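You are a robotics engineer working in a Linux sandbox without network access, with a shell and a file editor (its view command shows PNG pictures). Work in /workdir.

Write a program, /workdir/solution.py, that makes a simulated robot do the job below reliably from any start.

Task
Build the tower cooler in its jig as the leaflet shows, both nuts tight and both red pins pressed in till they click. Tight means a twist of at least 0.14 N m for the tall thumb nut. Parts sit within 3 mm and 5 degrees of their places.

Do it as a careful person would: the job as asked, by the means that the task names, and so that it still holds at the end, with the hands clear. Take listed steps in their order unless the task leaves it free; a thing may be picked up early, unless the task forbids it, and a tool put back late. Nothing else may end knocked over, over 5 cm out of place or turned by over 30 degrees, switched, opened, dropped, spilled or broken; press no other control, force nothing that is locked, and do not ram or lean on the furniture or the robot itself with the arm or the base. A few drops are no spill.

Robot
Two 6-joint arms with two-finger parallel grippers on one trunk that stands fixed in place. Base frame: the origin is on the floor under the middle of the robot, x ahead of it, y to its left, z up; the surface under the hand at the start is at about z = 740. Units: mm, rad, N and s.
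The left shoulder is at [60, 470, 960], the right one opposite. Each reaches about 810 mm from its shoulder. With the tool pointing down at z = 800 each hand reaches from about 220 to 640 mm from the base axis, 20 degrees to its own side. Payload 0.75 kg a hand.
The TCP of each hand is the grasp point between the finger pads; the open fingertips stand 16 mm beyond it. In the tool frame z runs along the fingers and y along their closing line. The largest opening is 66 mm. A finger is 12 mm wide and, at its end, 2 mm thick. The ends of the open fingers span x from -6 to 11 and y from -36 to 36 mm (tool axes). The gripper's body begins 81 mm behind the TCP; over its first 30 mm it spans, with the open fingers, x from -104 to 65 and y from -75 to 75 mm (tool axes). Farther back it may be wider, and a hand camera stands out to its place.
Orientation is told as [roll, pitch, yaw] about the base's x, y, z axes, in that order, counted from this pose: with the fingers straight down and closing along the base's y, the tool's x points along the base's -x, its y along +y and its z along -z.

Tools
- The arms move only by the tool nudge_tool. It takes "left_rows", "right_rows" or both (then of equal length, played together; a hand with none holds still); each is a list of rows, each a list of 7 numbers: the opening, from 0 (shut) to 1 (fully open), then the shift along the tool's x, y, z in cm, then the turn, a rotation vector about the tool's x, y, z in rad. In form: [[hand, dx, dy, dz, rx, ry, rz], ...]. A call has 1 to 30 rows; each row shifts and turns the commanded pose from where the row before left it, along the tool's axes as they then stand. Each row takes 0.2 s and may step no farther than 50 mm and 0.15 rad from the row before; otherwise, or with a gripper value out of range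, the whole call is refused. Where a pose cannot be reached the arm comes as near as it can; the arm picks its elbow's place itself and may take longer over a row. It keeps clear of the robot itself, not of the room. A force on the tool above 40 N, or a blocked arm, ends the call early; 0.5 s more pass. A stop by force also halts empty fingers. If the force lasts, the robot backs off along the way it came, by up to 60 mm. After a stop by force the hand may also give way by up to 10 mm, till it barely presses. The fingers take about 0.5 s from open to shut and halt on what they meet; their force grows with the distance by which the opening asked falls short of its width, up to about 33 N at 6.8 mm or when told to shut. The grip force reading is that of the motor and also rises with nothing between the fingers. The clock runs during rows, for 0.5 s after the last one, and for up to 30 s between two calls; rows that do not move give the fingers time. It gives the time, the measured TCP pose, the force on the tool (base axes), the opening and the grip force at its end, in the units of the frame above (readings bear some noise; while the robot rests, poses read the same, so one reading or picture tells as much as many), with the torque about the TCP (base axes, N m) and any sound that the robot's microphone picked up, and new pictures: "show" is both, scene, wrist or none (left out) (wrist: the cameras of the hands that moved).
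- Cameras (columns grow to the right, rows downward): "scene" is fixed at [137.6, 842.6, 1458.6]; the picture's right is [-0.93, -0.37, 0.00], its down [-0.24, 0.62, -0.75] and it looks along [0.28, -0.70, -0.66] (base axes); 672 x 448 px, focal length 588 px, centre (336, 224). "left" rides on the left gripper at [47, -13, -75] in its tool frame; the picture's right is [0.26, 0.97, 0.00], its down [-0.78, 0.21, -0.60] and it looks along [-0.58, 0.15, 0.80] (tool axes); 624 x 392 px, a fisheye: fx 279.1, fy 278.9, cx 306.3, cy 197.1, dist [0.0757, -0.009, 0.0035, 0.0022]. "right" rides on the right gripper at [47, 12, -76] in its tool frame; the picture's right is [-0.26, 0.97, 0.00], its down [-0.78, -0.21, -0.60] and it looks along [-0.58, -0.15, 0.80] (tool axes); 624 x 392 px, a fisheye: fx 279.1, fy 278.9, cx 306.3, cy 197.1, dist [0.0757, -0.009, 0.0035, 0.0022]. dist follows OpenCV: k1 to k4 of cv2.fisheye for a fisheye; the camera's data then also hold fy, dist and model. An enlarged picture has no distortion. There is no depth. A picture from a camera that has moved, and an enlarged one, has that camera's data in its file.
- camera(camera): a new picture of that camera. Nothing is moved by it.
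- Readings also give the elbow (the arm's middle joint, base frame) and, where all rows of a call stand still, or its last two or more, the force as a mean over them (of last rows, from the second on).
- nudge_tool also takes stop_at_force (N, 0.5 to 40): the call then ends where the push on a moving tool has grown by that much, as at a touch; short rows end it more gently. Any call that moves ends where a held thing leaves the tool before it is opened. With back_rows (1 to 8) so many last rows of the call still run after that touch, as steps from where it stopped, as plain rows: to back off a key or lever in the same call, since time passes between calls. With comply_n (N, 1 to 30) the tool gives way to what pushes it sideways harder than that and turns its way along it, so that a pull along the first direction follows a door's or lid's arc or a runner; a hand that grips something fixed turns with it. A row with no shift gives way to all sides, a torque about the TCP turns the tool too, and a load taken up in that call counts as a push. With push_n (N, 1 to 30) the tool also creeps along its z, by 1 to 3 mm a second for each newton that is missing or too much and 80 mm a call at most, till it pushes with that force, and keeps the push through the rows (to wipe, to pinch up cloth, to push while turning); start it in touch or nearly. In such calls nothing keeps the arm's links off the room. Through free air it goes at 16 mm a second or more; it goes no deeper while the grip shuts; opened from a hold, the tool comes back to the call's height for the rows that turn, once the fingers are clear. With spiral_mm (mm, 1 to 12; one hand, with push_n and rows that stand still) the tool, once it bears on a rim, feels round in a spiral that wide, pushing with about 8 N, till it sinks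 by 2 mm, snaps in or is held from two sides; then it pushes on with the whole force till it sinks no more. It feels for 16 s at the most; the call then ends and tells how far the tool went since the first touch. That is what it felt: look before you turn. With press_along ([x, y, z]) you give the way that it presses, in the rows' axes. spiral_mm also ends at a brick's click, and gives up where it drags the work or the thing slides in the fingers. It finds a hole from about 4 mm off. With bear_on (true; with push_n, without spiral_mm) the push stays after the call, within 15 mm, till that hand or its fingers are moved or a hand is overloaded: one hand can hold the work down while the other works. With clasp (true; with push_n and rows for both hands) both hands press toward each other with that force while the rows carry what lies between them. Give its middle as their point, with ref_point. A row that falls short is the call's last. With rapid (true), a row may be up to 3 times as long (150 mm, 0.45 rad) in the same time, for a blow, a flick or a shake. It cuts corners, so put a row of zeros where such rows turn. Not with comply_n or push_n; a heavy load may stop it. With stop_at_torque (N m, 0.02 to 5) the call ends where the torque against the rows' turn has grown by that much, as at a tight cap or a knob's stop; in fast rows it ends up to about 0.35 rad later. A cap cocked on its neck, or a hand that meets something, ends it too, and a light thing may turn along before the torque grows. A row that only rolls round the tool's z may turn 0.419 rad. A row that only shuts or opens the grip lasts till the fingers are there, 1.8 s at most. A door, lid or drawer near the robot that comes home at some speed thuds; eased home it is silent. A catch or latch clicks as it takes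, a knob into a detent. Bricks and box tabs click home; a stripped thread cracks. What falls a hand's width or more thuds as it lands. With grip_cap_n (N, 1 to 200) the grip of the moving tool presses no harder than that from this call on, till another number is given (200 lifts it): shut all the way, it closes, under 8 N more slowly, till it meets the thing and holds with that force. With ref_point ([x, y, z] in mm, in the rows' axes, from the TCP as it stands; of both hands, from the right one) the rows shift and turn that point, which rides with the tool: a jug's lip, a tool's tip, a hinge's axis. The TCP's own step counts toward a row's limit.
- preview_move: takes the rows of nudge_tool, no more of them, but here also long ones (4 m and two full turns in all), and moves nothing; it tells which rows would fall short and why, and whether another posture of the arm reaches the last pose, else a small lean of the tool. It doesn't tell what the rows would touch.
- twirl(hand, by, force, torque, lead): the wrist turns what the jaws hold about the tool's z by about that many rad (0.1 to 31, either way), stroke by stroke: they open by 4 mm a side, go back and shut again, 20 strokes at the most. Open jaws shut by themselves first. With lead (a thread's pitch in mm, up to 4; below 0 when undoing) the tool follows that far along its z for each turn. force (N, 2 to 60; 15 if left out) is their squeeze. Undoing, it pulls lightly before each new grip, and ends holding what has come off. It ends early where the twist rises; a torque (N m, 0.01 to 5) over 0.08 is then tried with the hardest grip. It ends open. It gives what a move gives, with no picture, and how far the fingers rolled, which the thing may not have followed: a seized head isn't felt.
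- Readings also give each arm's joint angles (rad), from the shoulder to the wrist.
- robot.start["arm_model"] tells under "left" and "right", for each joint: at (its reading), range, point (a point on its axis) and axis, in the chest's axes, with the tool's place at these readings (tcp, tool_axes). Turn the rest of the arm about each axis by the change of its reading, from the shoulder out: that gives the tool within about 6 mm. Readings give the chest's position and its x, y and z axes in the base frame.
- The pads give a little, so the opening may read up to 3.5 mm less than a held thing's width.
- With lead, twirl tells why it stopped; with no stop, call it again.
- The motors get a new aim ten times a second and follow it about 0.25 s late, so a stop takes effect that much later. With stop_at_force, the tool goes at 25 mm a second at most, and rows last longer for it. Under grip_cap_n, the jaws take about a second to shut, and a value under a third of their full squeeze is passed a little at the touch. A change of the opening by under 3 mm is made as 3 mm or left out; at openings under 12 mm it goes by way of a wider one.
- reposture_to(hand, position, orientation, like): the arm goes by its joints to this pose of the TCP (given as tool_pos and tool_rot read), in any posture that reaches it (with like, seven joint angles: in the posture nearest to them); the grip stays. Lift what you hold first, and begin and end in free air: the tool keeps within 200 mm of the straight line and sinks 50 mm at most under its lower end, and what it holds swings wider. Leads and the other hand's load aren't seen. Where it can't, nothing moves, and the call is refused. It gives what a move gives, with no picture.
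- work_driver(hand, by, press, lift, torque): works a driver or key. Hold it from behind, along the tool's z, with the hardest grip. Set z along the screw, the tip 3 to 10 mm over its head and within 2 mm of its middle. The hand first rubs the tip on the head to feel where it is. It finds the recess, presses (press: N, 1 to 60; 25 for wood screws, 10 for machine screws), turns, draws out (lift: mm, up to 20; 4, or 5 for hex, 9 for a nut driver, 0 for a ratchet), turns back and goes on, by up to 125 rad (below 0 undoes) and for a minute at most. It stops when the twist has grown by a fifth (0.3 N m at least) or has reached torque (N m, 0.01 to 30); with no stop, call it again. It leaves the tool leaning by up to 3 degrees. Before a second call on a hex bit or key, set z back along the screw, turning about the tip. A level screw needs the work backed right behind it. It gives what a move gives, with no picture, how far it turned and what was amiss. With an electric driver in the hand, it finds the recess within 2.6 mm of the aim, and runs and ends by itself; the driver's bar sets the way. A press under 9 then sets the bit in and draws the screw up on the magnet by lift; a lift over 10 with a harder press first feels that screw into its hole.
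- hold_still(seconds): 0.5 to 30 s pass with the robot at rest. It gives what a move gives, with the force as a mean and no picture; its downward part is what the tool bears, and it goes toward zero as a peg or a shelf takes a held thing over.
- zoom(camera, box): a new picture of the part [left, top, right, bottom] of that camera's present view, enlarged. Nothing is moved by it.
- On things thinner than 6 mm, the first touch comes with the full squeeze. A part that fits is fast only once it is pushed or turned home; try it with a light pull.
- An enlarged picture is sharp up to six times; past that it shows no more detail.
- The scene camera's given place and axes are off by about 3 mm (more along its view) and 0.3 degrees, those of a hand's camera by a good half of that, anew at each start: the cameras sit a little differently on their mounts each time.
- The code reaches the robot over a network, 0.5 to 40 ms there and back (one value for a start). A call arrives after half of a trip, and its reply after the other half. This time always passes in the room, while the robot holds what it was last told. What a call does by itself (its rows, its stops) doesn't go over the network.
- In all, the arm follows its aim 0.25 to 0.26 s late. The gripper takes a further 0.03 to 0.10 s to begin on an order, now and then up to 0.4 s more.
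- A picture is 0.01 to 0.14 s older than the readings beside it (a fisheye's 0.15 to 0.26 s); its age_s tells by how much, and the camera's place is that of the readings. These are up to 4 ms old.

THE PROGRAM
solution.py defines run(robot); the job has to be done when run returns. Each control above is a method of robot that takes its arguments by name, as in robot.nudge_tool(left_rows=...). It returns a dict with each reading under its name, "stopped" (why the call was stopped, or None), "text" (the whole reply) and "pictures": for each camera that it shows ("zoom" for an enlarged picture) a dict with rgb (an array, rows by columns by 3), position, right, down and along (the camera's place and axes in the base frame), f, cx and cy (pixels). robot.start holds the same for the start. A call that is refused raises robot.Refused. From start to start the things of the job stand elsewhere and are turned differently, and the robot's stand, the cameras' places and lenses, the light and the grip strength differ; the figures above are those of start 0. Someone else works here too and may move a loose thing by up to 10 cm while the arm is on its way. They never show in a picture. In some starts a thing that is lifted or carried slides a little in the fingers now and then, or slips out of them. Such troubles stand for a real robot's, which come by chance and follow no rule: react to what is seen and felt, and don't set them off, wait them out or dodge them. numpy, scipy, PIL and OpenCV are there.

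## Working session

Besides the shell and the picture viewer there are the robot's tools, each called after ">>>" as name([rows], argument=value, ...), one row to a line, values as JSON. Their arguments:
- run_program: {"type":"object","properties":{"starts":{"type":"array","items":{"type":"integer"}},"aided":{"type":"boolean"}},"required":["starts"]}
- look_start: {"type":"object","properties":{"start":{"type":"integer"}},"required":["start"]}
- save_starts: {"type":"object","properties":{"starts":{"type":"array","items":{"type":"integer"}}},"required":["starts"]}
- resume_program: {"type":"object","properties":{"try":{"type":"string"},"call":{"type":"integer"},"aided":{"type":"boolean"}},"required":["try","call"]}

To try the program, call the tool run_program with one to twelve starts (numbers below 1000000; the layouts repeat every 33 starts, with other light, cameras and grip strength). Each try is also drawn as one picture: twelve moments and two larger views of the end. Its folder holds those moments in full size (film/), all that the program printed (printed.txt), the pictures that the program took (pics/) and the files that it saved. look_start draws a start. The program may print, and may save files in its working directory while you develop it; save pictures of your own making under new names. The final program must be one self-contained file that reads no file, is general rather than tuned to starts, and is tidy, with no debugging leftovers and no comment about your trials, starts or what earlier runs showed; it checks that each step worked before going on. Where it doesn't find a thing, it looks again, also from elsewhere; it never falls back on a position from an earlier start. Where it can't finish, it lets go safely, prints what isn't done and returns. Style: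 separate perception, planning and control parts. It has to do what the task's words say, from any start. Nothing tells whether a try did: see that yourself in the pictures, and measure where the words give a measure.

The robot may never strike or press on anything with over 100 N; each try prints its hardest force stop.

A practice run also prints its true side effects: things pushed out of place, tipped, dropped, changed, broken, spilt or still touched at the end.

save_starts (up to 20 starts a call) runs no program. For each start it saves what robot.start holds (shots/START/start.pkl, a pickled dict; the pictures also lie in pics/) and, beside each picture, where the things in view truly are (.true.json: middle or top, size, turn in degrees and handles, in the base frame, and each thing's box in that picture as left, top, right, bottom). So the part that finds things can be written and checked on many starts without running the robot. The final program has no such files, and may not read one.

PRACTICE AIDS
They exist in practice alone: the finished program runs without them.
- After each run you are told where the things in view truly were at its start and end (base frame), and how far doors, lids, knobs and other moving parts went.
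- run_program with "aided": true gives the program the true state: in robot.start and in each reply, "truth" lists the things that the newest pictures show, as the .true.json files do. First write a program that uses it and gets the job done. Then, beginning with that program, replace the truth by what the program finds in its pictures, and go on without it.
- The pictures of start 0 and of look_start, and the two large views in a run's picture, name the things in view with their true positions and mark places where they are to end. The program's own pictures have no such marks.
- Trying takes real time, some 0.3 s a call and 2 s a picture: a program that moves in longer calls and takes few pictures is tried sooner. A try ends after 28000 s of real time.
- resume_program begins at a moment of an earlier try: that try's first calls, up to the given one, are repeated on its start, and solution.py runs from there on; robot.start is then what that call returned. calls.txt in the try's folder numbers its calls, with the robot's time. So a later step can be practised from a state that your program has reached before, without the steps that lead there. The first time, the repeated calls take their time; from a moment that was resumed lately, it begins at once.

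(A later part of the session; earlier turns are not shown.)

>>> run_program(starts=[140,173,82,67,68,69,70,71,73,75,81,83])

```text
start 140: the program ran to its end; ended at 1370 s after 625 calls; force stops 0; side effects: cooler fins0 on the floor; cooler fins6 on the floor; picture: runs/034_start140/film.png
truly, at the start (base frame, mm): grooved base middle [428.0, -306.0, 755.0], turned 55.0 degrees; u-shaped heat pipe middle [543.0, -350.0, 799.0], turned -90.0 degrees; u-shaped heat pipe middle [581.0, -350.0, 799.0], turned -90.0 degrees; u-shaped heat pipe middle [617.0, -350.0, 799.0], turned -90.0 degrees; clamp bridge middle [322.0, -191.0, 758.0], turned -180.0 degrees; copper fin pack middle [677.0, -117.0, 744.0], turned -87.0 degrees; copper fin pack middle [356.0, -52.0, 744.0], turned -73.0 degrees; aluminium fin pack middle [318.0, 155.0, 744.0], turned 96.0 degrees; aluminium fin pack middle [457.0, 278.0, 744.0], turned 32.0 degrees; aluminium fin pack middle [410.0, 147.0, 744.0], turned -75.0 degrees; aluminium fin pack middle [509.0, 143.0, 744.0], turned 82.0 degrees; aluminium fin pack middle [543.0, 11.0, 744.0], turned 91.0 degrees; top cover middle [625.0, 110.0, 748.0], turned 101.0 degrees; clip-on fan middle [385.0, -416.0, 781.0], turned 3.0 degrees; clip-on fan middle [396.0, -598.0, 781.0], turned 47.0 degrees; tall thumb nut middle [475.0, -29.0, 751.0], turned -126.0 degrees
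truly, at the end (base frame, mm): grooved base middle [510.0, -150.0, 763.0], turned -91.0 degrees; u-shaped heat pipe middle [526.0, -150.0, 811.0], turned 90.0 degrees; u-shaped heat pipe middle [494.0, -150.0, 811.0], turned -90.0 degrees; u-shaped heat pipe middle [510.0, -150.0, 811.0], turned -90.0 degrees; clamp bridge middle [510.0, -151.0, 770.0], turned -91.0 degrees; copper fin pack middle [371.0, -215.0, 45.0], turned -101.0 degrees; copper fin pack middle [356.0, -52.0, 744.0], turned -73.0 degrees; aluminium fin pack middle [318.0, 155.0, 744.0], turned 96.0 degrees; aluminium fin pack middle [457.0, 278.0, 744.0], turned 32.0 degrees; aluminium fin pack middle [410.0, 147.0, 744.0], turned -75.0 degrees; aluminium fin pack middle [509.0, 143.0, 744.0], turned 82.0 degrees; aluminium fin pack middle [597.0, 378.0, 4.0], turned -92.0 degrees; top cover middle [625.0, 110.0, 748.0], turned 101.0 degrees; clip-on fan middle [385.0, -416.0, 781.0], turned 3.0 degrees; clip-on fan middle [396.0, -598.0, 781.0], turned 47.0 degrees; tall thumb nut middle [128.0, 131.0, 56.0], turned 19.0 degrees
the thumb nut lies otherwise than it seemed; trying again
the nut is tight, with a twist of 0.24 N m
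the thumb nut slipped out of the right hand; trying again
Stuck('no thumb nut was found') at step 6

start 173: the program ran to its end; ended at 1411 s after 1046 calls; force stops 0; side effects: none; picture: runs/034_start173/film.png
truly, at the start (base frame, mm): grooved base middle [428.0, -306.0, 755.0], turned 55.0 degrees; u-shaped heat pipe middle [543.0, -350.0, 799.0], turned -90.0 degrees; u-shaped heat pipe middle [581.0, -350.0, 799.0], turned -90.0 degrees; u-shaped heat pipe middle [617.0, -350.0, 799.0], turned -90.0 degrees; clamp bridge middle [322.0, -191.0, 758.0], turned -180.0 degrees; copper fin pack middle [677.0, -117.0, 744.0], turned -87.0 degrees; copper fin pack middle [356.0, -52.0, 744.0], turned -73.0 degrees; aluminium fin pack middle [318.0, 155.0, 744.0], turned 96.0 degrees; aluminium fin pack middle [457.0, 278.0, 744.0], turned 32.0 degrees; aluminium fin pack middle [410.0, 147.0, 744.0], turned -75.0 degrees; aluminium fin pack middle [509.0, 143.0, 744.0], turned 82.0 degrees; aluminium fin pack middle [543.0, 11.0, 744.0], turned 91.0 degrees; top cover middle [625.0, 110.0, 748.0], turned 101.0 degrees; clip-on fan middle [385.0, -416.0, 781.0], turned 3.0 degrees; clip-on fan middle [396.0, -598.0, 781.0], turned 47.0 degrees; tall thumb nut middle [475.0, -29.0, 751.0], turned -126.0 degrees
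truly, at the end (base frame, mm): grooved base middle [510.0, -150.0, 763.0], turned -91.0 degrees; u-shaped heat pipe middle [511.0, -150.0, 811.0], turned -90.0 degrees; u-shaped heat pipe middle [495.0, -150.0, 811.0], turned 90.0 degrees; u-shaped heat pipe middle [527.0, -150.0, 811.0], turned -90.0 degrees; clamp bridge middle [510.0, -151.0, 770.0], turned 90.0 degrees; copper fin pack middle [511.0, -150.0, 801.0], turned 90.0 degrees; copper fin pack middle [511.0, -150.0, 792.0], turned -90.0 degrees; aluminium fin pack middle [510.0, -150.0, 809.0], turned 90.0 degrees; aluminium fin pack middle [511.0, -150.0, 835.0], turned 90.0 degrees; aluminium fin pack middle [511.0, -150.0, 818.0], turned -90.0 degrees; aluminium fin pack middle [511.0, -150.0, 826.0], turned 90.0 degrees; aluminium fin pack middle [511.0, -150.0, 844.0], turned 90.0 degrees; top cover middle [511.0, -151.0, 856.0], turned 90.0 degrees; clip-on fan middle [487.0, -151.0, 837.0], turned -90.0 degrees; clip-on fan middle [535.0, -151.0, 837.0], turned 90.0 degrees; tall thumb nut middle [454.0, -150.0, 784.0], turned 97.0 degrees
the aluminium pack is not where it was; trying again
the nut is tight, with a twist of 0.28 N m
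the nut is tight, with a twist of 0.20 N m
the pin has clicked
the pin has clicked

start 82: the program ran to its end; ended at 1235 s after 936 calls; force stops 0; side effects: none; picture: runs/034_start82/film.png
truly, at the start (base frame, mm): grooved base middle [377.0, -148.0, 755.0], turned -25.0 degrees; u-shaped heat pipe middle [543.0, -200.0, 799.0], turned -90.0 degrees; u-shaped heat pipe middle [581.0, -200.0, 799.0], turned -90.0 degrees; u-shaped heat pipe middle [617.0, -200.0, 799.0], turned -90.0 degrees; clamp bridge middle [406.0, 19.0, 758.0], turned -3.0 degrees; copper fin pack middle [596.0, 316.0, 744.0], turned 86.0 degrees; copper fin pack middle [341.0, 206.0, 744.0], turned -164.0 degrees; aluminium fin pack middle [342.0, 52.0, 744.0], turned 96.0 degrees; aluminium fin pack middle [620.0, 120.0, 744.0], turned 105.0 degrees; aluminium fin pack middle [699.0, 381.0, 744.0], turned 161.0 degrees; aluminium fin pack middle [528.0, 192.0, 744.0], turned -94.0 degrees; aluminium fin pack middle [443.0, 191.0, 744.0], turned 74.0 degrees; top cover middle [407.0, 360.0, 748.0], turned -179.0 degrees; clip-on fan middle [459.0, -280.0, 781.0], turned 115.0 degrees; clip-on fan middle [475.0, -376.0, 781.0], turned -47.0 degrees; tall thumb nut middle [361.0, -511.0, 751.0], turned -17.0 degrees
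truly, at the end (base frame, mm): grooved base middle [510.0, 0.0, 763.0], turned -90.0 degrees; u-shaped heat pipe middle [526.0, 0.0, 811.0], turned -90.0 degrees; u-shaped heat pipe middle [494.0, 0.0, 811.0], turned -90.0 degrees; u-shaped heat pipe middle [510.0, 0.0, 811.0], turned -90.0 degrees; clamp bridge middle [510.0, 0.0, 770.0], turned -89.0 degrees; copper fin pack middle [511.0, 0.0, 801.0], turned 90.0 degrees; copper fin pack middle [511.0, 0.0, 792.0], turned -90.0 degrees; aluminium fin pack middle [510.0, 0.0, 826.0], turned 90.0 degrees; aluminium fin pack middle [511.0, 0.0, 844.0], turned 90.0 degrees; aluminium fin pack middle [510.0, 0.0, 835.0], turned 90.0 degrees; aluminium fin pack middle [511.0, 0.0, 818.0], turned -90.0 degrees; aluminium fin pack middle [511.0, 0.0, 809.0], turned -90.0 degrees; top cover middle [511.0, 0.0, 856.0], turned -90.0 degrees; clip-on fan middle [535.0, 0.0, 837.0], turned 90.0 degrees; clip-on fan middle [487.0, 0.0, 837.0], turned -90.0 degrees; tall thumb nut middle [454.0, -1.0, 784.0], turned 8.0 degrees
the thumb nut is not where it was; trying again
the nut is tight, with a twist of 0.25 N m
the nut is tight, with a twist of 0.20 N m
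the aluminium pack slipped out of the left hand; trying again
the pin has not clicked; trying again
the pin has not clicked; trying again
the pin has clicked
the pin has clicked

start 67: the program ran to its end; ended at 1310 s after 992 calls; force stops 1, the hardest at 40 N; side effects: none; picture: runs/034_start67/film.png
truly, at the start (base frame, mm): grooved base middle [289.0, -195.0, 755.0], turned -3.0 degrees; u-shaped heat pipe middle [493.0, -300.0, 799.0], turned -90.0 degrees; u-shaped heat pipe middle [531.0, -300.0, 799.0], turned -90.0 degrees; u-shaped heat pipe middle [567.0, -300.0, 799.0], turned -90.0 degrees; clamp bridge middle [315.0, -365.0, 758.0], turned 145.0 degrees; copper fin pack middle [438.0, 250.0, 744.0], turned -63.0 degrees; copper fin pack middle [349.0, 41.0, 744.0], turned 127.0 degrees; aluminium fin pack middle [321.0, 248.0, 744.0], turned 11.0 degrees; aluminium fin pack middle [650.0, 197.0, 744.0], turned 143.0 degrees; aluminium fin pack middle [583.0, 29.0, 744.0], turned 38.0 degrees; aluminium fin pack middle [480.0, 78.0, 744.0], turned 78.0 degrees; aluminium fin pack middle [617.0, -100.0, 744.0], turned 99.0 degrees; top cover middle [593.0, 351.0, 748.0], turned -63.0 degrees; clip-on fan middle [466.0, -579.0, 781.0], turned 67.0 degrees; clip-on fan middle [695.0, -503.0, 781.0], turned -107.0 degrees; tall thumb nut middle [403.0, -221.0, 751.0], turned -96.0 degrees
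truly, at the end (base frame, mm): grooved base middle [460.0, -100.0, 763.0], turned -90.0 degrees; u-shaped heat pipe middle [460.0, -100.0, 811.0], turned 90.0 degrees; u-shaped heat pipe middle [444.0, -100.0, 811.0], turned 90.0 degrees; u-shaped heat pipe middle [476.0, -100.0, 811.0], turned 90.0 degrees; clamp bridge middle [460.0, -101.0, 770.0], turned 90.0 degrees; copper fin pack middle [460.0, -100.0, 801.0], turned -90.0 degrees; copper fin pack middle [460.0, -101.0, 792.0], turned 90.0 degrees; aluminium fin pack middle [459.0, -100.0, 826.0], turned 90.0 degrees; aluminium fin pack middle [459.0, -100.0, 844.0], turned 90.0 degrees; aluminium fin pack middle [460.0, -100.0, 809.0], turned 90.0 degrees; aluminium fin pack middle [460.0, -100.0, 835.0], turned 90.0 degrees; aluminium fin pack middle [459.0, -100.0, 818.0], turned 90.0 degrees; top cover middle [459.0, -100.0, 856.0], turned -90.0 degrees; clip-on fan middle [483.0, -100.0, 837.0], turned 90.0 degrees; clip-on fan middle [434.0, -100.0, 837.0], turned -90.0 degrees; tall thumb nut middle [516.0, -101.0, 784.0], turned -110.0 degrees
the aluminium pack slipped out of the right hand; trying again
the nut is tight, with a twist of 0.23 N m
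the thumb nut is not where it was; trying again
the nut is tight, with a twist of 0.22 N m
the left arm was stopped: stopped in row 1 (left hand): the force on the tool passed its limit at 40 N (the readings are from after the stop); the commanded pose is now the measured one; trying again
the pin has clicked
the pin has clicked

start 68: the program ran to its end; ended at 1106 s after 830 calls; force stops 0; side effects: none; picture: runs/034_start68/film.png
truly, at the start (base frame, mm): grooved base middle [338.0, -171.0, 755.0], turned -3.0 degrees; u-shaped heat pipe middle [493.0, -250.0, 799.0], turned -90.0 degrees; u-shaped heat pipe middle [531.0, -250.0, 799.0], turned -90.0 degrees; u-shaped heat pipe middle [567.0, -250.0, 799.0], turned -90.0 degrees; clamp bridge middle [390.0, -284.0, 758.0], turned -89.0 degrees; copper fin pack middle [485.0, 380.0, 744.0], turned 174.0 degrees; copper fin pack middle [299.0, 70.0, 744.0], turned -83.0 degrees; aluminium fin pack middle [336.0, 239.0, 744.0], turned 143.0 degrees; aluminium fin pack middle [301.0, -30.0, 744.0], turned -173.0 degrees; aluminium fin pack middle [482.0, 263.0, 744.0], turned 35.0 degrees; aluminium fin pack middle [378.0, 123.0, 744.0], turned 99.0 degrees; aluminium fin pack middle [610.0, -46.0, 744.0], turned -104.0 degrees; top cover middle [599.0, 92.0, 748.0], turned -35.0 degrees; clip-on fan middle [430.0, -360.0, 781.0], turned -5.0 degrees; clip-on fan middle [752.0, -409.0, 781.0], turned 141.0 degrees; tall thumb nut middle [317.0, -433.0, 751.0], turned -31.0 degrees
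truly, at the end (base frame, mm): grooved base middle [460.0, -50.0, 763.0], turned -90.0 degrees; u-shaped heat pipe middle [476.0, -50.0, 811.0], turned 90.0 degrees; u-shaped heat pipe middle [444.0, -50.0, 811.0], turned -90.0 degrees; u-shaped heat pipe middle [460.0, -50.0, 811.0], turned -90.0 degrees; clamp bridge middle [460.0, -51.0, 770.0], turned 90.0 degrees; copper fin pack middle [460.0, -50.0, 801.0], turned -90.0 degrees; copper fin pack middle [460.0, -50.0, 792.0], turned -90.0 degrees; aluminium fin pack middle [460.0, -51.0, 818.0], turned -90.0 degrees; aluminium fin pack middle [460.0, -50.0, 809.0], turned 90.0 degrees; aluminium fin pack middle [460.0, -51.0, 826.0], turned 90.0 degrees; aluminium fin pack middle [460.0, -51.0, 835.0], turned 90.0 degrees; aluminium fin pack middle [460.0, -51.0, 844.0], turned -90.0 degrees; top cover middle [460.0, -51.0, 856.0], turned -90.0 degrees; clip-on fan middle [485.0, -51.0, 837.0], turned 90.0 degrees; clip-on fan middle [436.0, -51.0, 837.0], turned -90.0 degrees; tall thumb nut middle [516.0, -50.0, 784.0], turned -81.0 degrees
the nut is tight, with a twist of 0.30 N m
the nut is tight, with a twist of 0.22 N m
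the pin has clicked
the red pin lies otherwise than it seemed; trying again
the pin has clicked

start 69: the program ran to its end; ended at 1265 s after 938 calls; force stops 0; side effects: none; picture: runs/034_start69/film.png
truly, at the start (base frame, mm): grooved base middle [270.0, -287.0, 755.0], turned -169.0 degrees; u-shaped heat pipe middle [443.0, -100.0, 799.0], turned -90.0 degrees; u-shaped heat pipe middle [481.0, -100.0, 799.0], turned -90.0 degrees; u-shaped heat pipe middle [517.0, -100.0, 799.0], turned -90.0 degrees; clamp bridge middle [285.0, -149.0, 758.0], turned -76.0 degrees; copper fin pack middle [440.0, 494.0, 744.0], turned -79.0 degrees; copper fin pack middle [245.0, 302.0, 744.0], turned -105.0 degrees; aluminium fin pack middle [304.0, 423.0, 744.0], turned -85.0 degrees; aluminium fin pack middle [412.0, 344.0, 744.0], turned -125.0 degrees; aluminium fin pack middle [531.0, 493.0, 744.0], turned -62.0 degrees; aluminium fin pack middle [483.0, 235.0, 744.0], turned -1.0 degrees; aluminium fin pack middle [263.0, 177.0, 744.0], turned 118.0 degrees; top cover middle [650.0, 309.0, 748.0], turned -166.0 degrees; clip-on fan middle [570.0, -187.0, 781.0], turned -29.0 degrees; clip-on fan middle [251.0, 36.0, 781.0], turned -76.0 degrees; tall thumb nut middle [312.0, 40.0, 751.0], turned -119.0 degrees
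truly, at the end (base frame, mm): grooved base middle [410.0, 100.0, 763.0], turned 90.0 degrees; u-shaped heat pipe middle [425.0, 100.0, 811.0], turned -90.0 degrees; u-shaped heat pipe middle [409.0, 100.0, 811.0], turned -90.0 degrees; clamp bridge middle [410.0, 100.0, 770.0], turned -91.0 degrees; copper fin pack middle [410.0, 99.0, 792.0], turned 90.0 degrees; copper fin pack middle [410.0, 99.0, 801.0], turned -90.0 degrees; aluminium fin pack middle [409.0, 99.0, 844.0], turned 90.0 degrees; aluminium fin pack middle [409.0, 99.0, 809.0], turned 90.0 degrees; aluminium fin pack middle [409.0, 99.0, 826.0], turned 90.0 degrees; aluminium fin pack middle [409.0, 99.0, 818.0], turned -90.0 degrees; aluminium fin pack middle [409.0, 99.0, 835.0], turned -90.0 degrees; top cover middle [409.0, 99.0, 856.0], turned 90.0 degrees; clip-on fan middle [434.0, 99.0, 837.0], turned 90.0 degrees; tall thumb nut middle [354.0, 100.0, 784.0], turned -157.0 degrees; push pin middle [426.0, 99.0, 861.0], turned -136.0 degrees; push pin middle [392.0, 99.0, 861.0], turned -75.0 degrees
the nut is tight, with a twist of 0.23 N m
the nut is tight, with a twist of 0.22 N m
the fan would not go into its seat; trying again
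the pin has clicked
the pin has clicked

start 70: the program ran to its end; ended at 1153 s after 893 calls; force stops 0; side effects: none; picture: runs/034_start70/film.png
truly, at the start (base frame, mm): grooved base middle [296.0, -24.0, 755.0], turned -116.0 degrees; u-shaped heat pipe middle [493.0, -300.0, 799.0], turned -90.0 degrees; u-shaped heat pipe middle [531.0, -300.0, 799.0], turned -90.0 degrees; u-shaped heat pipe middle [567.0, -300.0, 799.0], turned -90.0 degrees; clamp bridge middle [442.0, -453.0, 758.0], turned 10.0 degrees; copper fin pack middle [481.0, 276.0, 744.0], turned 154.0 degrees; copper fin pack middle [284.0, 115.0, 744.0], turned -78.0 degrees; aluminium fin pack middle [381.0, 136.0, 744.0], turned 97.0 degrees; aluminium fin pack middle [505.0, 169.0, 744.0], turned -80.0 degrees; aluminium fin pack middle [347.0, 328.0, 744.0], turned -93.0 degrees; aluminium fin pack middle [328.0, -167.0, 744.0], turned -161.0 degrees; aluminium fin pack middle [553.0, 53.0, 744.0], turned 167.0 degrees; top cover middle [666.0, 289.0, 748.0], turned -36.0 degrees; clip-on fan middle [373.0, -275.0, 781.0], turned -39.0 degrees; clip-on fan middle [683.0, -487.0, 781.0], turned -165.0 degrees; tall thumb nut middle [372.0, -401.0, 751.0], turned -131.0 degrees
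truly, at the end (base frame, mm): grooved base middle [460.0, -100.0, 763.0], turned 90.0 degrees; u-shaped heat pipe middle [444.0, -100.0, 811.0], turned 90.0 degrees; u-shaped heat pipe middle [460.0, -100.0, 811.0], turned 90.0 degrees; u-shaped heat pipe middle [476.0, -100.0, 811.0], turned -90.0 degrees; clamp bridge middle [460.0, -100.0, 770.0], turned 90.0 degrees; copper fin pack middle [460.0, -100.0, 801.0], turned 90.0 degrees; copper fin pack middle [460.0, -100.0, 792.0], turned -90.0 degrees; aluminium fin pack middle [460.0, -100.0, 818.0], turned 90.0 degrees; aluminium fin pack middle [461.0, -100.0, 844.0], turned -90.0 degrees; aluminium fin pack middle [460.0, -100.0, 826.0], turned 90.0 degrees; aluminium fin pack middle [460.0, -100.0, 809.0], turned 90.0 degrees; aluminium fin pack middle [460.0, -100.0, 835.0], turned 90.0 degrees; top cover middle [460.0, -100.0, 856.0], turned -90.0 degrees; clip-on fan middle [484.0, -100.0, 837.0], turned 90.0 degrees; clip-on fan middle [436.0, -100.0, 837.0], turned -90.0 degrees; tall thumb nut middle [404.0, -100.0, 784.0], turned 126.0 degrees
the nut is tight, with a twist of 0.22 N m
the nut is tight, with a twist of 0.30 N m
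the pin has clicked
the pin has clicked

start 71: the program ran to its end; ended at 1337 s after 1042 calls; force stops 0; side effects: none; picture: runs/034_start71/film.png
truly, at the start (base frame, mm): grooved base middle [349.0, -86.0, 755.0], turned 50.0 degrees; u-shaped heat pipe middle [493.0, -200.0, 799.0], turned -90.0 degrees; u-shaped heat pipe middle [531.0, -200.0, 799.0], turned -90.0 degrees; u-shaped heat pipe middle [567.0, -200.0, 799.0], turned -90.0 degrees; clamp bridge middle [312.0, -321.0, 758.0], turned 6.0 degrees; copper fin pack middle [598.0, 189.0, 744.0], turned 24.0 degrees; copper fin pack middle [480.0, 232.0, 744.0], turned -128.0 degrees; aluminium fin pack middle [335.0, 430.0, 744.0], turned 130.0 degrees; aluminium fin pack middle [321.0, 63.0, 744.0], turned -88.0 degrees; aluminium fin pack middle [483.0, 366.0, 744.0], turned -55.0 degrees; aluminium fin pack middle [670.0, 343.0, 744.0], turned -61.0 degrees; aluminium fin pack middle [614.0, -21.0, 744.0], turned 138.0 degrees; top cover middle [425.0, 132.0, 748.0], turned 171.0 degrees; clip-on fan middle [487.0, -115.0, 781.0], turned -112.0 degrees; clip-on fan middle [606.0, -384.0, 781.0], turned 136.0 degrees; tall thumb nut middle [504.0, -521.0, 751.0], turned -137.0 degrees
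truly, at the end (base frame, mm): grooved base middle [460.0, 0.0, 763.0], turned 90.0 degrees; u-shaped heat pipe middle [445.0, 0.0, 811.0], turned -90.0 degrees; u-shaped heat pipe middle [461.0, 0.0, 811.0], turned -90.0 degrees; u-shaped heat pipe middle [477.0, 0.0, 811.0], turned -90.0 degrees; clamp bridge middle [460.0, 0.0, 770.0], turned -90.0 degrees; copper fin pack middle [461.0, 0.0, 801.0], turned -90.0 degrees; copper fin pack middle [461.0, 0.0, 792.0], turned 90.0 degrees; aluminium fin pack middle [461.0, 0.0, 818.0], turned -90.0 degrees; aluminium fin pack middle [461.0, 1.0, 809.0], turned -90.0 degrees; aluminium fin pack middle [461.0, 0.0, 835.0], turned 90.0 degrees; aluminium fin pack middle [461.0, 0.0, 844.0], turned -90.0 degrees; aluminium fin pack middle [461.0, 0.0, 826.0], turned 90.0 degrees; top cover middle [462.0, 0.0, 856.0], turned 90.0 degrees; clip-on fan middle [437.0, 0.0, 837.0], turned -90.0 degrees; clip-on fan middle [486.0, 0.0, 837.0], turned 90.0 degrees; tall thumb nut middle [404.0, 0.0, 784.0], turned 141.0 degrees
the right arm was stopped: out of reach; trying again
the nut is tight, with a twist of 0.22 N m
the nut is tight, with a twist of 0.21 N m
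the pin has not clicked; trying again
the pin has clicked
the pin has clicked

start 73: the program ran to its end; ended at 1062 s after 831 calls; force stops 1, the hardest at 51 N; side effects: none; picture: runs/034_start73/film.png
truly, at the start (base frame, mm): grooved base middle [341.0, -130.0, 755.0], turned -88.0 degrees; u-shaped heat pipe middle [443.0, -200.0, 799.0], turned -90.0 degrees; u-shaped heat pipe middle [481.0, -200.0, 799.0], turned -90.0 degrees; u-shaped heat pipe middle [517.0, -200.0, 799.0], turned -90.0 degrees; clamp bridge middle [304.0, -193.0, 758.0], turned -83.0 degrees; copper fin pack middle [514.0, 349.0, 744.0], turned -83.0 degrees; copper fin pack middle [388.0, 117.0, 744.0], turned 20.0 degrees; aluminium fin pack middle [242.0, 165.0, 744.0], turned -56.0 degrees; aluminium fin pack middle [234.0, 30.0, 744.0], turned -61.0 degrees; aluminium fin pack middle [343.0, 407.0, 744.0], turned -18.0 degrees; aluminium fin pack middle [413.0, 231.0, 744.0], turned 37.0 degrees; aluminium fin pack middle [275.0, 289.0, 744.0], turned -152.0 degrees; top cover middle [535.0, 195.0, 748.0], turned 103.0 degrees; clip-on fan middle [363.0, -493.0, 781.0], turned 65.0 degrees; clip-on fan middle [673.0, -373.0, 781.0], turned -29.0 degrees; tall thumb nut middle [427.0, -332.0, 751.0], turned 121.0 degrees
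truly, at the end (base frame, mm): grooved base middle [410.0, 0.0, 763.0], turned 90.0 degrees; u-shaped heat pipe middle [394.0, 0.0, 811.0], turned -90.0 degrees; u-shaped heat pipe middle [410.0, 0.0, 811.0], turned -90.0 degrees; u-shaped heat pipe middle [426.0, 0.0, 811.0], turned -90.0 degrees; clamp bridge middle [410.0, 0.0, 770.0], turned 89.0 degrees; copper fin pack middle [410.0, -1.0, 792.0], turned 90.0 degrees; copper fin pack middle [410.0, 0.0, 801.0], turned 90.0 degrees; aluminium fin pack middle [410.0, 0.0, 835.0], turned 90.0 degrees; aluminium fin pack middle [410.0, 0.0, 844.0], turned -90.0 degrees; aluminium fin pack middle [410.0, 0.0, 809.0], turned 90.0 degrees; aluminium fin pack middle [410.0, 0.0, 818.0], turned 90.0 degrees; aluminium fin pack middle [410.0, 0.0, 826.0], turned -90.0 degrees; top cover middle [410.0, -1.0, 856.0], turned 90.0 degrees; clip-on fan middle [385.0, -1.0, 837.0], turned -90.0 degrees; clip-on fan middle [434.0, -1.0, 837.0], turned 90.0 degrees; tall thumb nut middle [354.0, 1.0, 784.0], turned 19.0 degrees
the left arm was stopped: stopped in row 12 (left hand): the force on the tool passed its limit at 51 N (the readings are from after the stop); the commanded pose is now the measured one; trying again
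the nut is tight, with a twist of 0.23 N m
the nut is tight, with a twist of 0.24 N m
the pin has clicked
the pin has clicked

start 75: the program ran to its end; ended at 1023 s after 796 calls; force stops 0; side effects: none; picture: runs/034_start75/film.png
truly, at the start (base frame, mm): grooved base middle [297.0, -179.0, 755.0], turned -60.0 degrees; u-shaped heat pipe middle [443.0, -250.0, 799.0], turned -90.0 degrees; u-shaped heat pipe middle [481.0, -250.0, 799.0], turned -90.0 degrees; u-shaped heat pipe middle [517.0, -250.0, 799.0], turned -90.0 degrees; clamp bridge middle [404.0, -391.0, 758.0], turned 52.0 degrees; copper fin pack middle [587.0, 220.0, 744.0], turned 112.0 degrees; copper fin pack middle [335.0, 85.0, 744.0], turned 133.0 degrees; aluminium fin pack middle [234.0, 323.0, 744.0], turned -7.0 degrees; aluminium fin pack middle [233.0, 237.0, 744.0], turned 179.0 degrees; aluminium fin pack middle [456.0, 375.0, 744.0], turned -98.0 degrees; aluminium fin pack middle [379.0, 210.0, 744.0], turned -69.0 degrees; aluminium fin pack middle [521.0, 59.0, 744.0], turned -16.0 degrees; top cover middle [482.0, 193.0, 748.0], turned 78.0 degrees; clip-on fan middle [663.0, -456.0, 781.0], turned -141.0 degrees; clip-on fan middle [580.0, -442.0, 781.0], turned -107.0 degrees; tall thumb nut middle [232.0, -8.0, 751.0], turned 87.0 degrees
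truly, at the end (base frame, mm): grooved base middle [410.0, -50.0, 763.0], turned -90.0 degrees; u-shaped heat pipe middle [426.0, -50.0, 811.0], turned 90.0 degrees; u-shaped heat pipe middle [394.0, -50.0, 811.0], turned 90.0 degrees; u-shaped heat pipe middle [410.0, -50.0, 811.0], turned 90.0 degrees; clamp bridge middle [410.0, -49.0, 770.0], turned -91.0 degrees; copper fin pack middle [410.0, -49.0, 792.0], turned 90.0 degrees; copper fin pack middle [410.0, -49.0, 801.0], turned 90.0 degrees; aluminium fin pack middle [410.0, -49.0, 818.0], turned 90.0 degrees; aluminium fin pack middle [410.0, -50.0, 826.0], turned -90.0 degrees; aluminium fin pack middle [409.0, -50.0, 835.0], turned 90.0 degrees; aluminium fin pack middle [410.0, -49.0, 809.0], turned 90.0 degrees; aluminium fin pack middle [409.0, -50.0, 844.0], turned -90.0 degrees; top cover middle [409.0, -50.0, 856.0], turned -90.0 degrees; clip-on fan middle [384.0, -50.0, 837.0], turned -90.0 degrees; clip-on fan middle [434.0, -50.0, 837.0], turned 90.0 degrees; tall thumb nut middle [466.0, -50.0, 784.0], turned -100.0 degrees
the nut is tight, with a twist of 0.27 N m
the nut is tight, with a twist of 0.25 N m
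the pin has clicked
the pin has clicked

start 81: the program ran to its end; ended at 1353 s after 1021 calls; force stops 0; side effects: none; picture: runs/034_start81/film.png
truly, at the start (base frame, mm): grooved base middle [379.0, -293.0, 755.0], turned -73.0 degrees; u-shaped heat pipe middle [493.0, -250.0, 799.0], turned -90.0 degrees; u-shaped heat pipe middle [531.0, -250.0, 799.0], turned -90.0 degrees; u-shaped heat pipe middle [567.0, -250.0, 799.0], turned -90.0 degrees; clamp bridge middle [258.0, -411.0, 758.0], turned 162.0 degrees; copper fin pack middle [352.0, 85.0, 744.0], turned -19.0 degrees; copper fin pack middle [344.0, 203.0, 744.0], turned -82.0 degrees; aluminium fin pack middle [280.0, 340.0, 744.0], turned 92.0 degrees; aluminium fin pack middle [600.0, -46.0, 744.0], turned 20.0 degrees; aluminium fin pack middle [513.0, 290.0, 744.0], turned -150.0 degrees; aluminium fin pack middle [589.0, 72.0, 744.0], turned 177.0 degrees; aluminium fin pack middle [472.0, 137.0, 744.0], turned -73.0 degrees; top cover middle [482.0, 420.0, 748.0], turned 153.0 degrees; clip-on fan middle [387.0, -506.0, 781.0], turned -163.0 degrees; clip-on fan middle [298.0, -127.0, 781.0], turned -106.0 degrees; tall thumb nut middle [489.0, -398.0, 751.0], turned 41.0 degrees
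truly, at the end (base frame, mm): grooved base middle [460.0, -50.0, 763.0], turned -90.0 degrees; u-shaped heat pipe middle [477.0, -50.0, 811.0], turned 90.0 degrees; u-shaped heat pipe middle [445.0, -50.0, 811.0], turned -90.0 degrees; u-shaped heat pipe middle [461.0, -50.0, 811.0], turned -90.0 degrees; clamp bridge middle [460.0, -50.0, 770.0], turned 89.0 degrees; copper fin pack middle [461.0, -50.0, 801.0], turned -90.0 degrees; copper fin pack middle [460.0, -50.0, 792.0], turned 90.0 degrees; aluminium fin pack middle [461.0, -50.0, 818.0], turned -90.0 degrees; aluminium fin pack middle [461.0, -50.0, 809.0], turned 90.0 degrees; aluminium fin pack middle [461.0, -50.0, 826.0], turned 90.0 degrees; aluminium fin pack middle [461.0, -50.0, 844.0], turned 90.0 degrees; aluminium fin pack middle [461.0, -50.0, 835.0], turned -90.0 degrees; top cover middle [462.0, -50.0, 856.0], turned -90.0 degrees; clip-on fan middle [486.0, -50.0, 837.0], turned 90.0 degrees; clip-on fan middle [437.0, -50.0, 837.0], turned -90.0 degrees; tall thumb nut middle [516.0, -50.0, 784.0], turned -113.0 degrees
the heat pipe would not go into its seat; trying again
the nut is tight, with a twist of 0.23 N m
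the nut is tight, with a twist of 0.22 N m
the pin has clicked
the pin has clicked

start 83: the program ran to its end; ended at 1163 s after 896 calls; force stops 0; side effects: none; picture: runs/034_start83/film.png
truly, at the start (base frame, mm): grooved base middle [448.0, -198.0, 755.0], turned 113.0 degrees; u-shaped heat pipe middle [493.0, -50.0, 799.0], turned -90.0 degrees; u-shaped heat pipe middle [531.0, -50.0, 799.0], turned -90.0 degrees; u-shaped heat pipe middle [567.0, -50.0, 799.0], turned -90.0 degrees; clamp bridge middle [329.0, 4.0, 758.0], turned -46.0 degrees; copper fin pack middle [485.0, 414.0, 744.0], turned 59.0 degrees; copper fin pack middle [315.0, 299.0, 744.0], turned 176.0 degrees; aluminium fin pack middle [367.0, 577.0, 744.0], turned -59.0 degrees; aluminium fin pack middle [300.0, 118.0, 744.0], turned -165.0 degrees; aluminium fin pack middle [340.0, 438.0, 744.0], turned 96.0 degrees; aluminium fin pack middle [720.0, 407.0, 744.0], turned 37.0 degrees; aluminium fin pack middle [617.0, 206.0, 744.0], turned -137.0 degrees; top cover middle [463.0, 304.0, 748.0], turned 156.0 degrees; clip-on fan middle [412.0, -94.0, 781.0], turned 2.0 degrees; clip-on fan middle [402.0, -357.0, 781.0], turned -130.0 degrees; tall thumb nut middle [322.0, -335.0, 751.0], turned 82.0 degrees
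truly, at the end (base frame, mm): grooved base middle [460.0, 150.0, 763.0], turned -90.0 degrees; u-shaped heat pipe middle [476.0, 150.0, 811.0], turned -90.0 degrees; u-shaped heat pipe middle [460.0, 150.0, 811.0], turned -90.0 degrees; u-shaped heat pipe middle [444.0, 150.0, 811.0], turned -90.0 degrees; clamp bridge middle [460.0, 150.0, 770.0], turned -91.0 degrees; copper fin pack middle [460.0, 149.0, 801.0], turned -90.0 degrees; copper fin pack middle [460.0, 149.0, 792.0], turned 90.0 degrees; aluminium fin pack middle [460.0, 149.0, 809.0], turned -90.0 degrees; aluminium fin pack middle [460.0, 149.0, 818.0], turned -90.0 degrees; aluminium fin pack middle [460.0, 150.0, 826.0], turned -90.0 degrees; aluminium fin pack middle [460.0, 149.0, 835.0], turned -91.0 degrees; aluminium fin pack middle [461.0, 149.0, 844.0], turned 89.0 degrees; top cover middle [460.0, 150.0, 856.0], turned 89.0 degrees; clip-on fan middle [485.0, 150.0, 837.0], turned 89.0 degrees; clip-on fan middle [436.0, 151.0, 837.0], turned -91.0 degrees; tall thumb nut middle [404.0, 150.0, 784.0], turned -136.0 degrees
the nut is tight, with a twist of 0.22 N m
the nut is tight, with a twist of 0.22 N m
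the pin has clicked
the pin has clicked
```

```bash
cd /workdir; grep -v "eased\|centre\|wrung\|  at \|jig fit\|guide" runs/034_start140/log.txt | sed -n 28,150p | cut -c1-210
```

```text
[38 61] plate [360. -57.] aluminium pack -> copper pack [[-0.4, 1.0], [0.4, 0.6]]
[38 61] plate [ 681. -122.] aluminium pack -> copper pack [[-0.4, 0.9], [-0.1, 0.6]]
[38 61] plate [629. 105.] aluminium pack -> cover [[-0.9, -0.0], [-1.2, -0.1]]
[38 61] RESCUE copper pack [ 680.66 -122.01  744.21]
[38 61] DRAG copper pack [ 680.66 -122.01  744.21] right [-65.   112.58   0.  ] 36.0
[40 82] pick fit copper pack 0.81 500 [ 0.9 -0.2 -0.   0.  -0.1 -0. ]
[48 92] wiped [-64.1  108.59  -0.88] [-2.2 -5.4 11.1]
[56 104] examined [622.04 -24.23 752.24] [(copper pack, np.float64(1.43), array([622.1 , -25.09, 744.2 ]), array([ 0., -0.,  1.]))]
[56 104] RESCUE copper pack [622.65 -25.42 744.19]
[56 104] MOVE aluminium pack [548.14   6.88 744.35] left relay 5.1 [265.  20. 740.] lean 42.0 42.0
[59 127] pick fit aluminium pack 0.91 500 [ 0.7  0.8  0.   0.   0.  -0.1]
[65 133] gripped 49.0 20.0 [-0.2  0.4 -0.4  0.1 -0.1 -0. ]
[67 134] load fit 0.94 492 [ 0.6 -0.   0.4  0.2  0.1 -0.1]
[73 140] EXTRA nudge_tool {'heard': 'thud'}
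[74 142] RESCUE copper pack [622.86 -25.65 744.19]
[74 142] DRAG copper pack [622.86 -25.65 744.19] right [-90.   0.   0.] 44.0
[77 152] pick fit copper pack 0.65 500 [-1.  -0.1 -0.  -0.   0.1 -0.2]
[84 161] wiped [-92.98  -1.01   0.51] [3.8 3.4 0. ]
[92 173] examined [532.77 -28.91 759.  ] [(copper pack, np.float64(1.42), array([535.27, -29.61, 744.2 ]), array([-0., -0.,  1.]))]
[92 173] RESCUE copper pack [535.09 -29.59 744.2 ]
[92 173] MOVE copper pack [535.09 -29.59 744.2 ] right relay 9.6 [ 245. -100.  740.] lean 28.0 28.0
[94 192] pick fit copper pack 0.82 500 [-0.5  0.7  0.  -0.  -0.   0.2]
[100 197] gripped 49.6 19.7 [ 1.7  0.5 -0.3 -0.4  0.2 -0.1]
[102 198] load fit 0.87 482 [-0.2  0.6  0.2 -0.2  0.1  0. ]
[108 207] EXTRA nudge_tool {'heard': 'thud'}
[109 208] left [-2.71 -0.39 -0.    7.84 -1.25  0.99] [-1.6 -0.7 -2.  -0.1  0.1  0.1]
[109 208] right [-0.11  0.22 -0.39 -0.93 -0.53  2.46] [ 0.2  1.7 -1.5  0.2 -0.  -0. ]
[109 208] CHECKPOINT 0 call 109 cpu 58 wall 320
[109 208] MOVE base [ 430.87 -309.41  755.02] right direct 0.5 lean 0.0 0.0
[111 211] pick fit base 0.71 500 [-1.4 -0.7 -0.  -0.   0.   0.5]
[118 218] gripped 51.9 19.8 [-0.2  0.5  0.5 -0.   0.1  0.1]
[121 224] load fit 0.64 500 [ 1.1  0.7 -0.2 -0.1  0.1  0.3]
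[125 227] load fit 0.65 500 [ 0.   0.  -0.  -0.1  0.   0. ]
[139 239] seated fit 0.63 500 [ 0.2  0.1  0.4  0.2  0.1 -0.3]
[140 239] CHECKPOINT 1 call 140 cpu 60 wall 361
[140 239] MOVE heat pipe [ 546.41 -354.23  798.51] right direct 0.0 lean 0.0 0.0
[142 244] pick fit heat pipe 0.58 253 [ 1.   0.1  0.1 -0.  -0.7 -0.3]
[148 249] gripped 4.8 20.2 [0.1 1.  1.5 0.3 0.1 0.1]
[151 257] load fit 0.74 346 [-0.3 -0.2  0.7 -1.   0.7  0.5]
[155 259] load fit 0.8 338 [ 0.6  0.4 -0.3  0.3 -0.3 -0.2]
[169 271] seated fit 0.71 233 [-1.2  0.9 -1.1  0.3  0.4  0.3]
[170 271] CHECKPOINT 2 call 170 cpu 61 wall 397
[170 271] MOVE heat pipe [ 620.6  -354.79  798.6 ] right direct 0.1 lean 7.0 7.0
[172 277] pick fit heat pipe 0.72 254 [-0.9  0.1 -0.1  0.1  1.2  0.1]
[179 283] gripped 4.8 19.8 [-0.2 -0.5  3.3 -0.1 -0.   0.1]
[182 288] load fit 0.73 404 [0.3 0.9 0.5 0.5 1.2 0.7]
[186 290] load fit 0.68 403 [-0.1  0.  -0.5 -0.1 -0.2 -0.2]
[199 302] seated fit 0.74 269 [ 0.2 -0.1 -1.1  0.  -0.8 -0.1]
[200 302] CHECKPOINT 3 call 200 cpu 63 wall 431
[200 302] MOVE heat pipe [ 583.83 -354.65  798.56] right direct 0.1 lean 7.0 7.0
[202 305] pick fit heat pipe 0.68 263 [-0.1  0.1 -0.1  0.1  1.1 -0.1]
[208 310] gripped 4.8 19.6 [-0.3 -0.3 -0.2  0.1 -0.1  0.1]
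[211 315] load fit 0.71 408 [-1.1  0.5  0.9  0.2  1.2 -1.6]
[215 318] load fit 0.69 403 [ 0.1  0.2 -0.3  0.3  0.3  0.4]
[228 330] seated fit 0.77 266 [ 0.1  0.  -1.   0.1 -0.7 -0.3]
[229 330] CHECKPOINT 4 call 229 cpu 65 wall 465
[230 330] seated fit 0.37 145 [0. 0. 0. 0. 0. 0.]
[232 335] seated fit 0.69 234 [ 0.3  1.1 -0.1 -0.6 -0.3 -0.5]
[233 335] seated fit 0.71 298 [ 0.1 -0.2 -0.1  0.9 -0.8  0.1]
[234 335] seated fit 0.68 315 [-0.6  2.  -0.1  1.3 -0.2 -0.1]
[234 335] MOVE bridge [ 326.82 -195.63  757.86] right direct 0.3 lean 7.0 7.0
[236 341] pick fit bridge 0.74 500 [ 0.9  0.1  0.   0.  -0.   0.2]
[242 346] gripped 43.5 20.2 [-0.8  0.1  0.4 -0.2 -0.3  0.4]
[245 352] load fit 0.58 500 [-0.1  0.7  0.5 -0.1  0.2  0.1]
[249 355] load fit 0.59 500 [-0.   0.   0.   0.   0.1 -0. ]
[259 363] seated fit 0.55 465 [-0.4  0.9  0.   0.5 -0.4  0.3]
[260 363] CHECKPOINT 5 call 260 cpu 70 wall 519
[260 363] MOVE thumb nut [ 531.51 -504.69  750.98] right direct 6.4 lean 25.0 65.0
[262 368] blob [386. 365.] 471 thumb nut 0.56 0.56 [ 547. -509.]
[262 368] second opinion 0.26 (0.56, np.float64(90.0), 28)
[262 368] TROUBLE Mishap('the thumb nut lies otherwise than it seemed') 
[266 376] seated fit 0.64 500 [ 2.2  0.   3.8 -1.  -0.7 -0. ]
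[268 380] seated fit 0.62 500 [-0.5  0.8  0.3  1.1  0.5  0.1]
[268 380] MOVE thumb nut [ 535.84 -495.37  751.  ] right direct 4.6 lean 40.0 50.0
[270 384] blob [294. 312.] 368 thumb nut 0.4 0.52 [ 544. -508.]
[270 384] second opinion 0.52 (0.52, np.float64(0.0), 0)
[270 384] pick fit thumb nut 0.52 391 [ 0.  -0.8  0.   0.1  0.   0. ]
[276 390] gripped 21.1 20.1 [ 0.  -1.4  1.  -0.1 -0.1  0.1]
[279 398] load fit 0.68 192 [ 0.8  0.7  0.6  0.5 -1.3 -0.6]
[283 400] load fit 0.68 197 [ 0.1 -0.1  0.  -0.4 -0.   0. ]
[292 410] rubbed 2
[293 410] load fit 0.65 201 [ 0.1  0.1 -0.1  0.3 -0.7 -0.1]
[296 413] seated fit 0.67 210 [-0.2  0.1  6.1  0.3  1.   0. ]
[296 413] stroke 25.5 580 2 24.0
[296 413] screw right 160.0 0.1523041587083747
[298 417] pick fit thumb nut 0.52 260 [-0.4  0.1  0.3 -0.2 -0.6  0.3]
[345 528] EXTRA nudge_tool {'stopped in row 5 (right hand)': 'the torque grew by the amount asked; the commanded pose is now the measured one'}
[345 528] STOPPED nudge_tool stopped in row 5 (right hand): the torque grew by the amount asked; the commanded pose is now the measured one
[371 555] twists 0.41 0.03 [0.2  0.15 0.19 0.26 0.17 0.24]
[374 560] seated fit 0.64 150 [-0.5  0.4 -0.  -1.7  0.2 -0.9]
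[374 560] nut height -0.029692631691929705
[375 560] CHECKPOINT 6 call 375 cpu 77 wall 771
[375 560] MOVE thumb nut [482.06 -37.26 750.98] right relay 7.2 [300.   -8.7 751. ] lean 18.0 100.0
[377 566] blob [347. 356.] 474 thumb nut 0.53 0.53 [469. -47.]
[377 566] second opinion 0.53 (0.53, np.float64(0.0), 0)
[377 566] pick fit thumb nut 0.53 410 [ 0.   3.5  1.4 -0.1  0.   0. ]
[383 571] gripped 20.7 19.6 [-2.4 -0.  -0.3  0.1 -0.3  0. ]
[385 572] load fit 0.63 336 [ 1.4  0.5 -0.2 -0.1 -0.6 -0.1]
[391 583] MOVE thumb nut [298.8  -26.92 751.  ] right direct 5.6 lean 45.0 45.0
[393 586] blob [314. 312.] 424 thumb nut 0.56 0.56 [300. -12.]
[393 586] second opinion 0.56 (0.56, np.float64(0.0), 0)
[393 586] pick fit thumb nut 0.56 393 [ 0.2  0.6  0.3  0.2 -0.   0. ]
[399 592] gripped 20.7 20.5 [ 0.8  0.5  0.7 -0.  -0.2 -0.4]
[401 594] EXTRA nudge_tool {'heard': 'thud', 'stopped in row 1 (right hand)': 'the held thing left the tool; the commanded pose is now the measured one'}
[401 594] STOPPED nudge_tool stopped in row 1 (right hand): the held thing left the tool; the commanded pose is now the measured one
[402 595] TROUBLE Mishap('the thumb nut slipped out of the right hand') 
[406 601] blob [494. 228.] 985 thumb nut 0.16 0.38 [298. 140.]
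[410 608] examined [259.57 -43.05 752.2 ] [(thumb nut, np.float64(0.19), array([251.55, -38.15, 756.91]), array([ 0.47, -0.79,  0.39]))]
[414 624] examined [ 264.56 -180.51  748.  ] [(thumb nut, np.float64(0.11), array([ 252.27, -173.4 ,  755.25]), array([ 0.14, -0.87,  0.48]))]
[419 644] examined [272.66  96.13 752.2 ] [(thumb nut, np.float64(0.2), array([265.28, 109.87, 751.  ]), array([0.71, 0.71, 0.  ]))]
[424 664] examined [ 219.05 -162.18  752.2 ] [(thumb nut, np.float64(0.25), array([ 254.49, -144.22,  754.62]), array([0.7 , 0.58, 0.42]))]
[430 684] examined [301.81 -23.18 752.2 ] [(thumb nut, np.float64(0.17), array([263.41, -33.1 , 755.62]), array([ 0.16, -0.85, -0.5 ]))]
[452 739] examined [ 275.62 -471.83  748.  ] [(thumb nut, np.float64(0.16), array([ 271.66, -497.57,  750.  ]), array([-0.85,  0.49,  0.19]))]
[458 759] examined [349.76 -27.11 752.24] [(thumb nut, np.float64(0.08), array([369.13, -64.66, 758.9 ]), array([ 0.61, -0.79, -0.  ]))]
[462 774] examined [404.64 -24.23 752.26] [(thumb nut, np.float64(0.07), array([379.75, -70.39, 763.92]), array([-0.1 ,  0.56, -0.82]))]
[466 790] examined [ 514.56 -154.13  810.88] [(thumb nut, np.float64(0.22), array([ 555.37, -176.63,  783.73]), array([0.14, 0.82, 0.55]))]
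[472 811] examined [644.64 -24.23 748.  ] [(thumb nut, np.float64(0.27), array([736.95,  41.75, 756.3 ]), array([-0., -0.,  1.]))]
[479 834] examined [644.64 245.77 748.  ] [(thumb nut, np.float64(0.0), array([699.66, 255.15, 749.09]), array([-0.93, -0.09, -0.35]))]
[485 852] examined [404.64 245.77 752.26] [(thumb nut, np.float64(0.23), array([437.98, 254.75, 763.74]), array([-0.45,  0.85, -0.28]))]
[492 872] examined [ 404.64 -284.23  748.  ] [(thumb nut, np.float64(0.0), array([ 405.99, -353.13,  750.  ]), array([ 0.95, -0.25,  0.19]))]
[496 889] examined [ 583.57 -354.61  765.84] [(thumb nut, np.float64(0.17), array([ 608.13, -332.37,  761.95]), array([ 0.31, -0.84, -0.44]))]
[502 908] examined [ 644.64 -284.23  765.85] [(thumb nut, np.float64(0.12), array([ 630.85, -327.99,  774.76]), array([ 0.45, -0.9 , -0.01]))]
[508 925] examined [ 644.64 -554.23  755.85] [(thumb nut, np.float64(0.2), array([ 608.27, -560.72,  750.42]), array([ 0.75,  0.66, -0.02]))]
```

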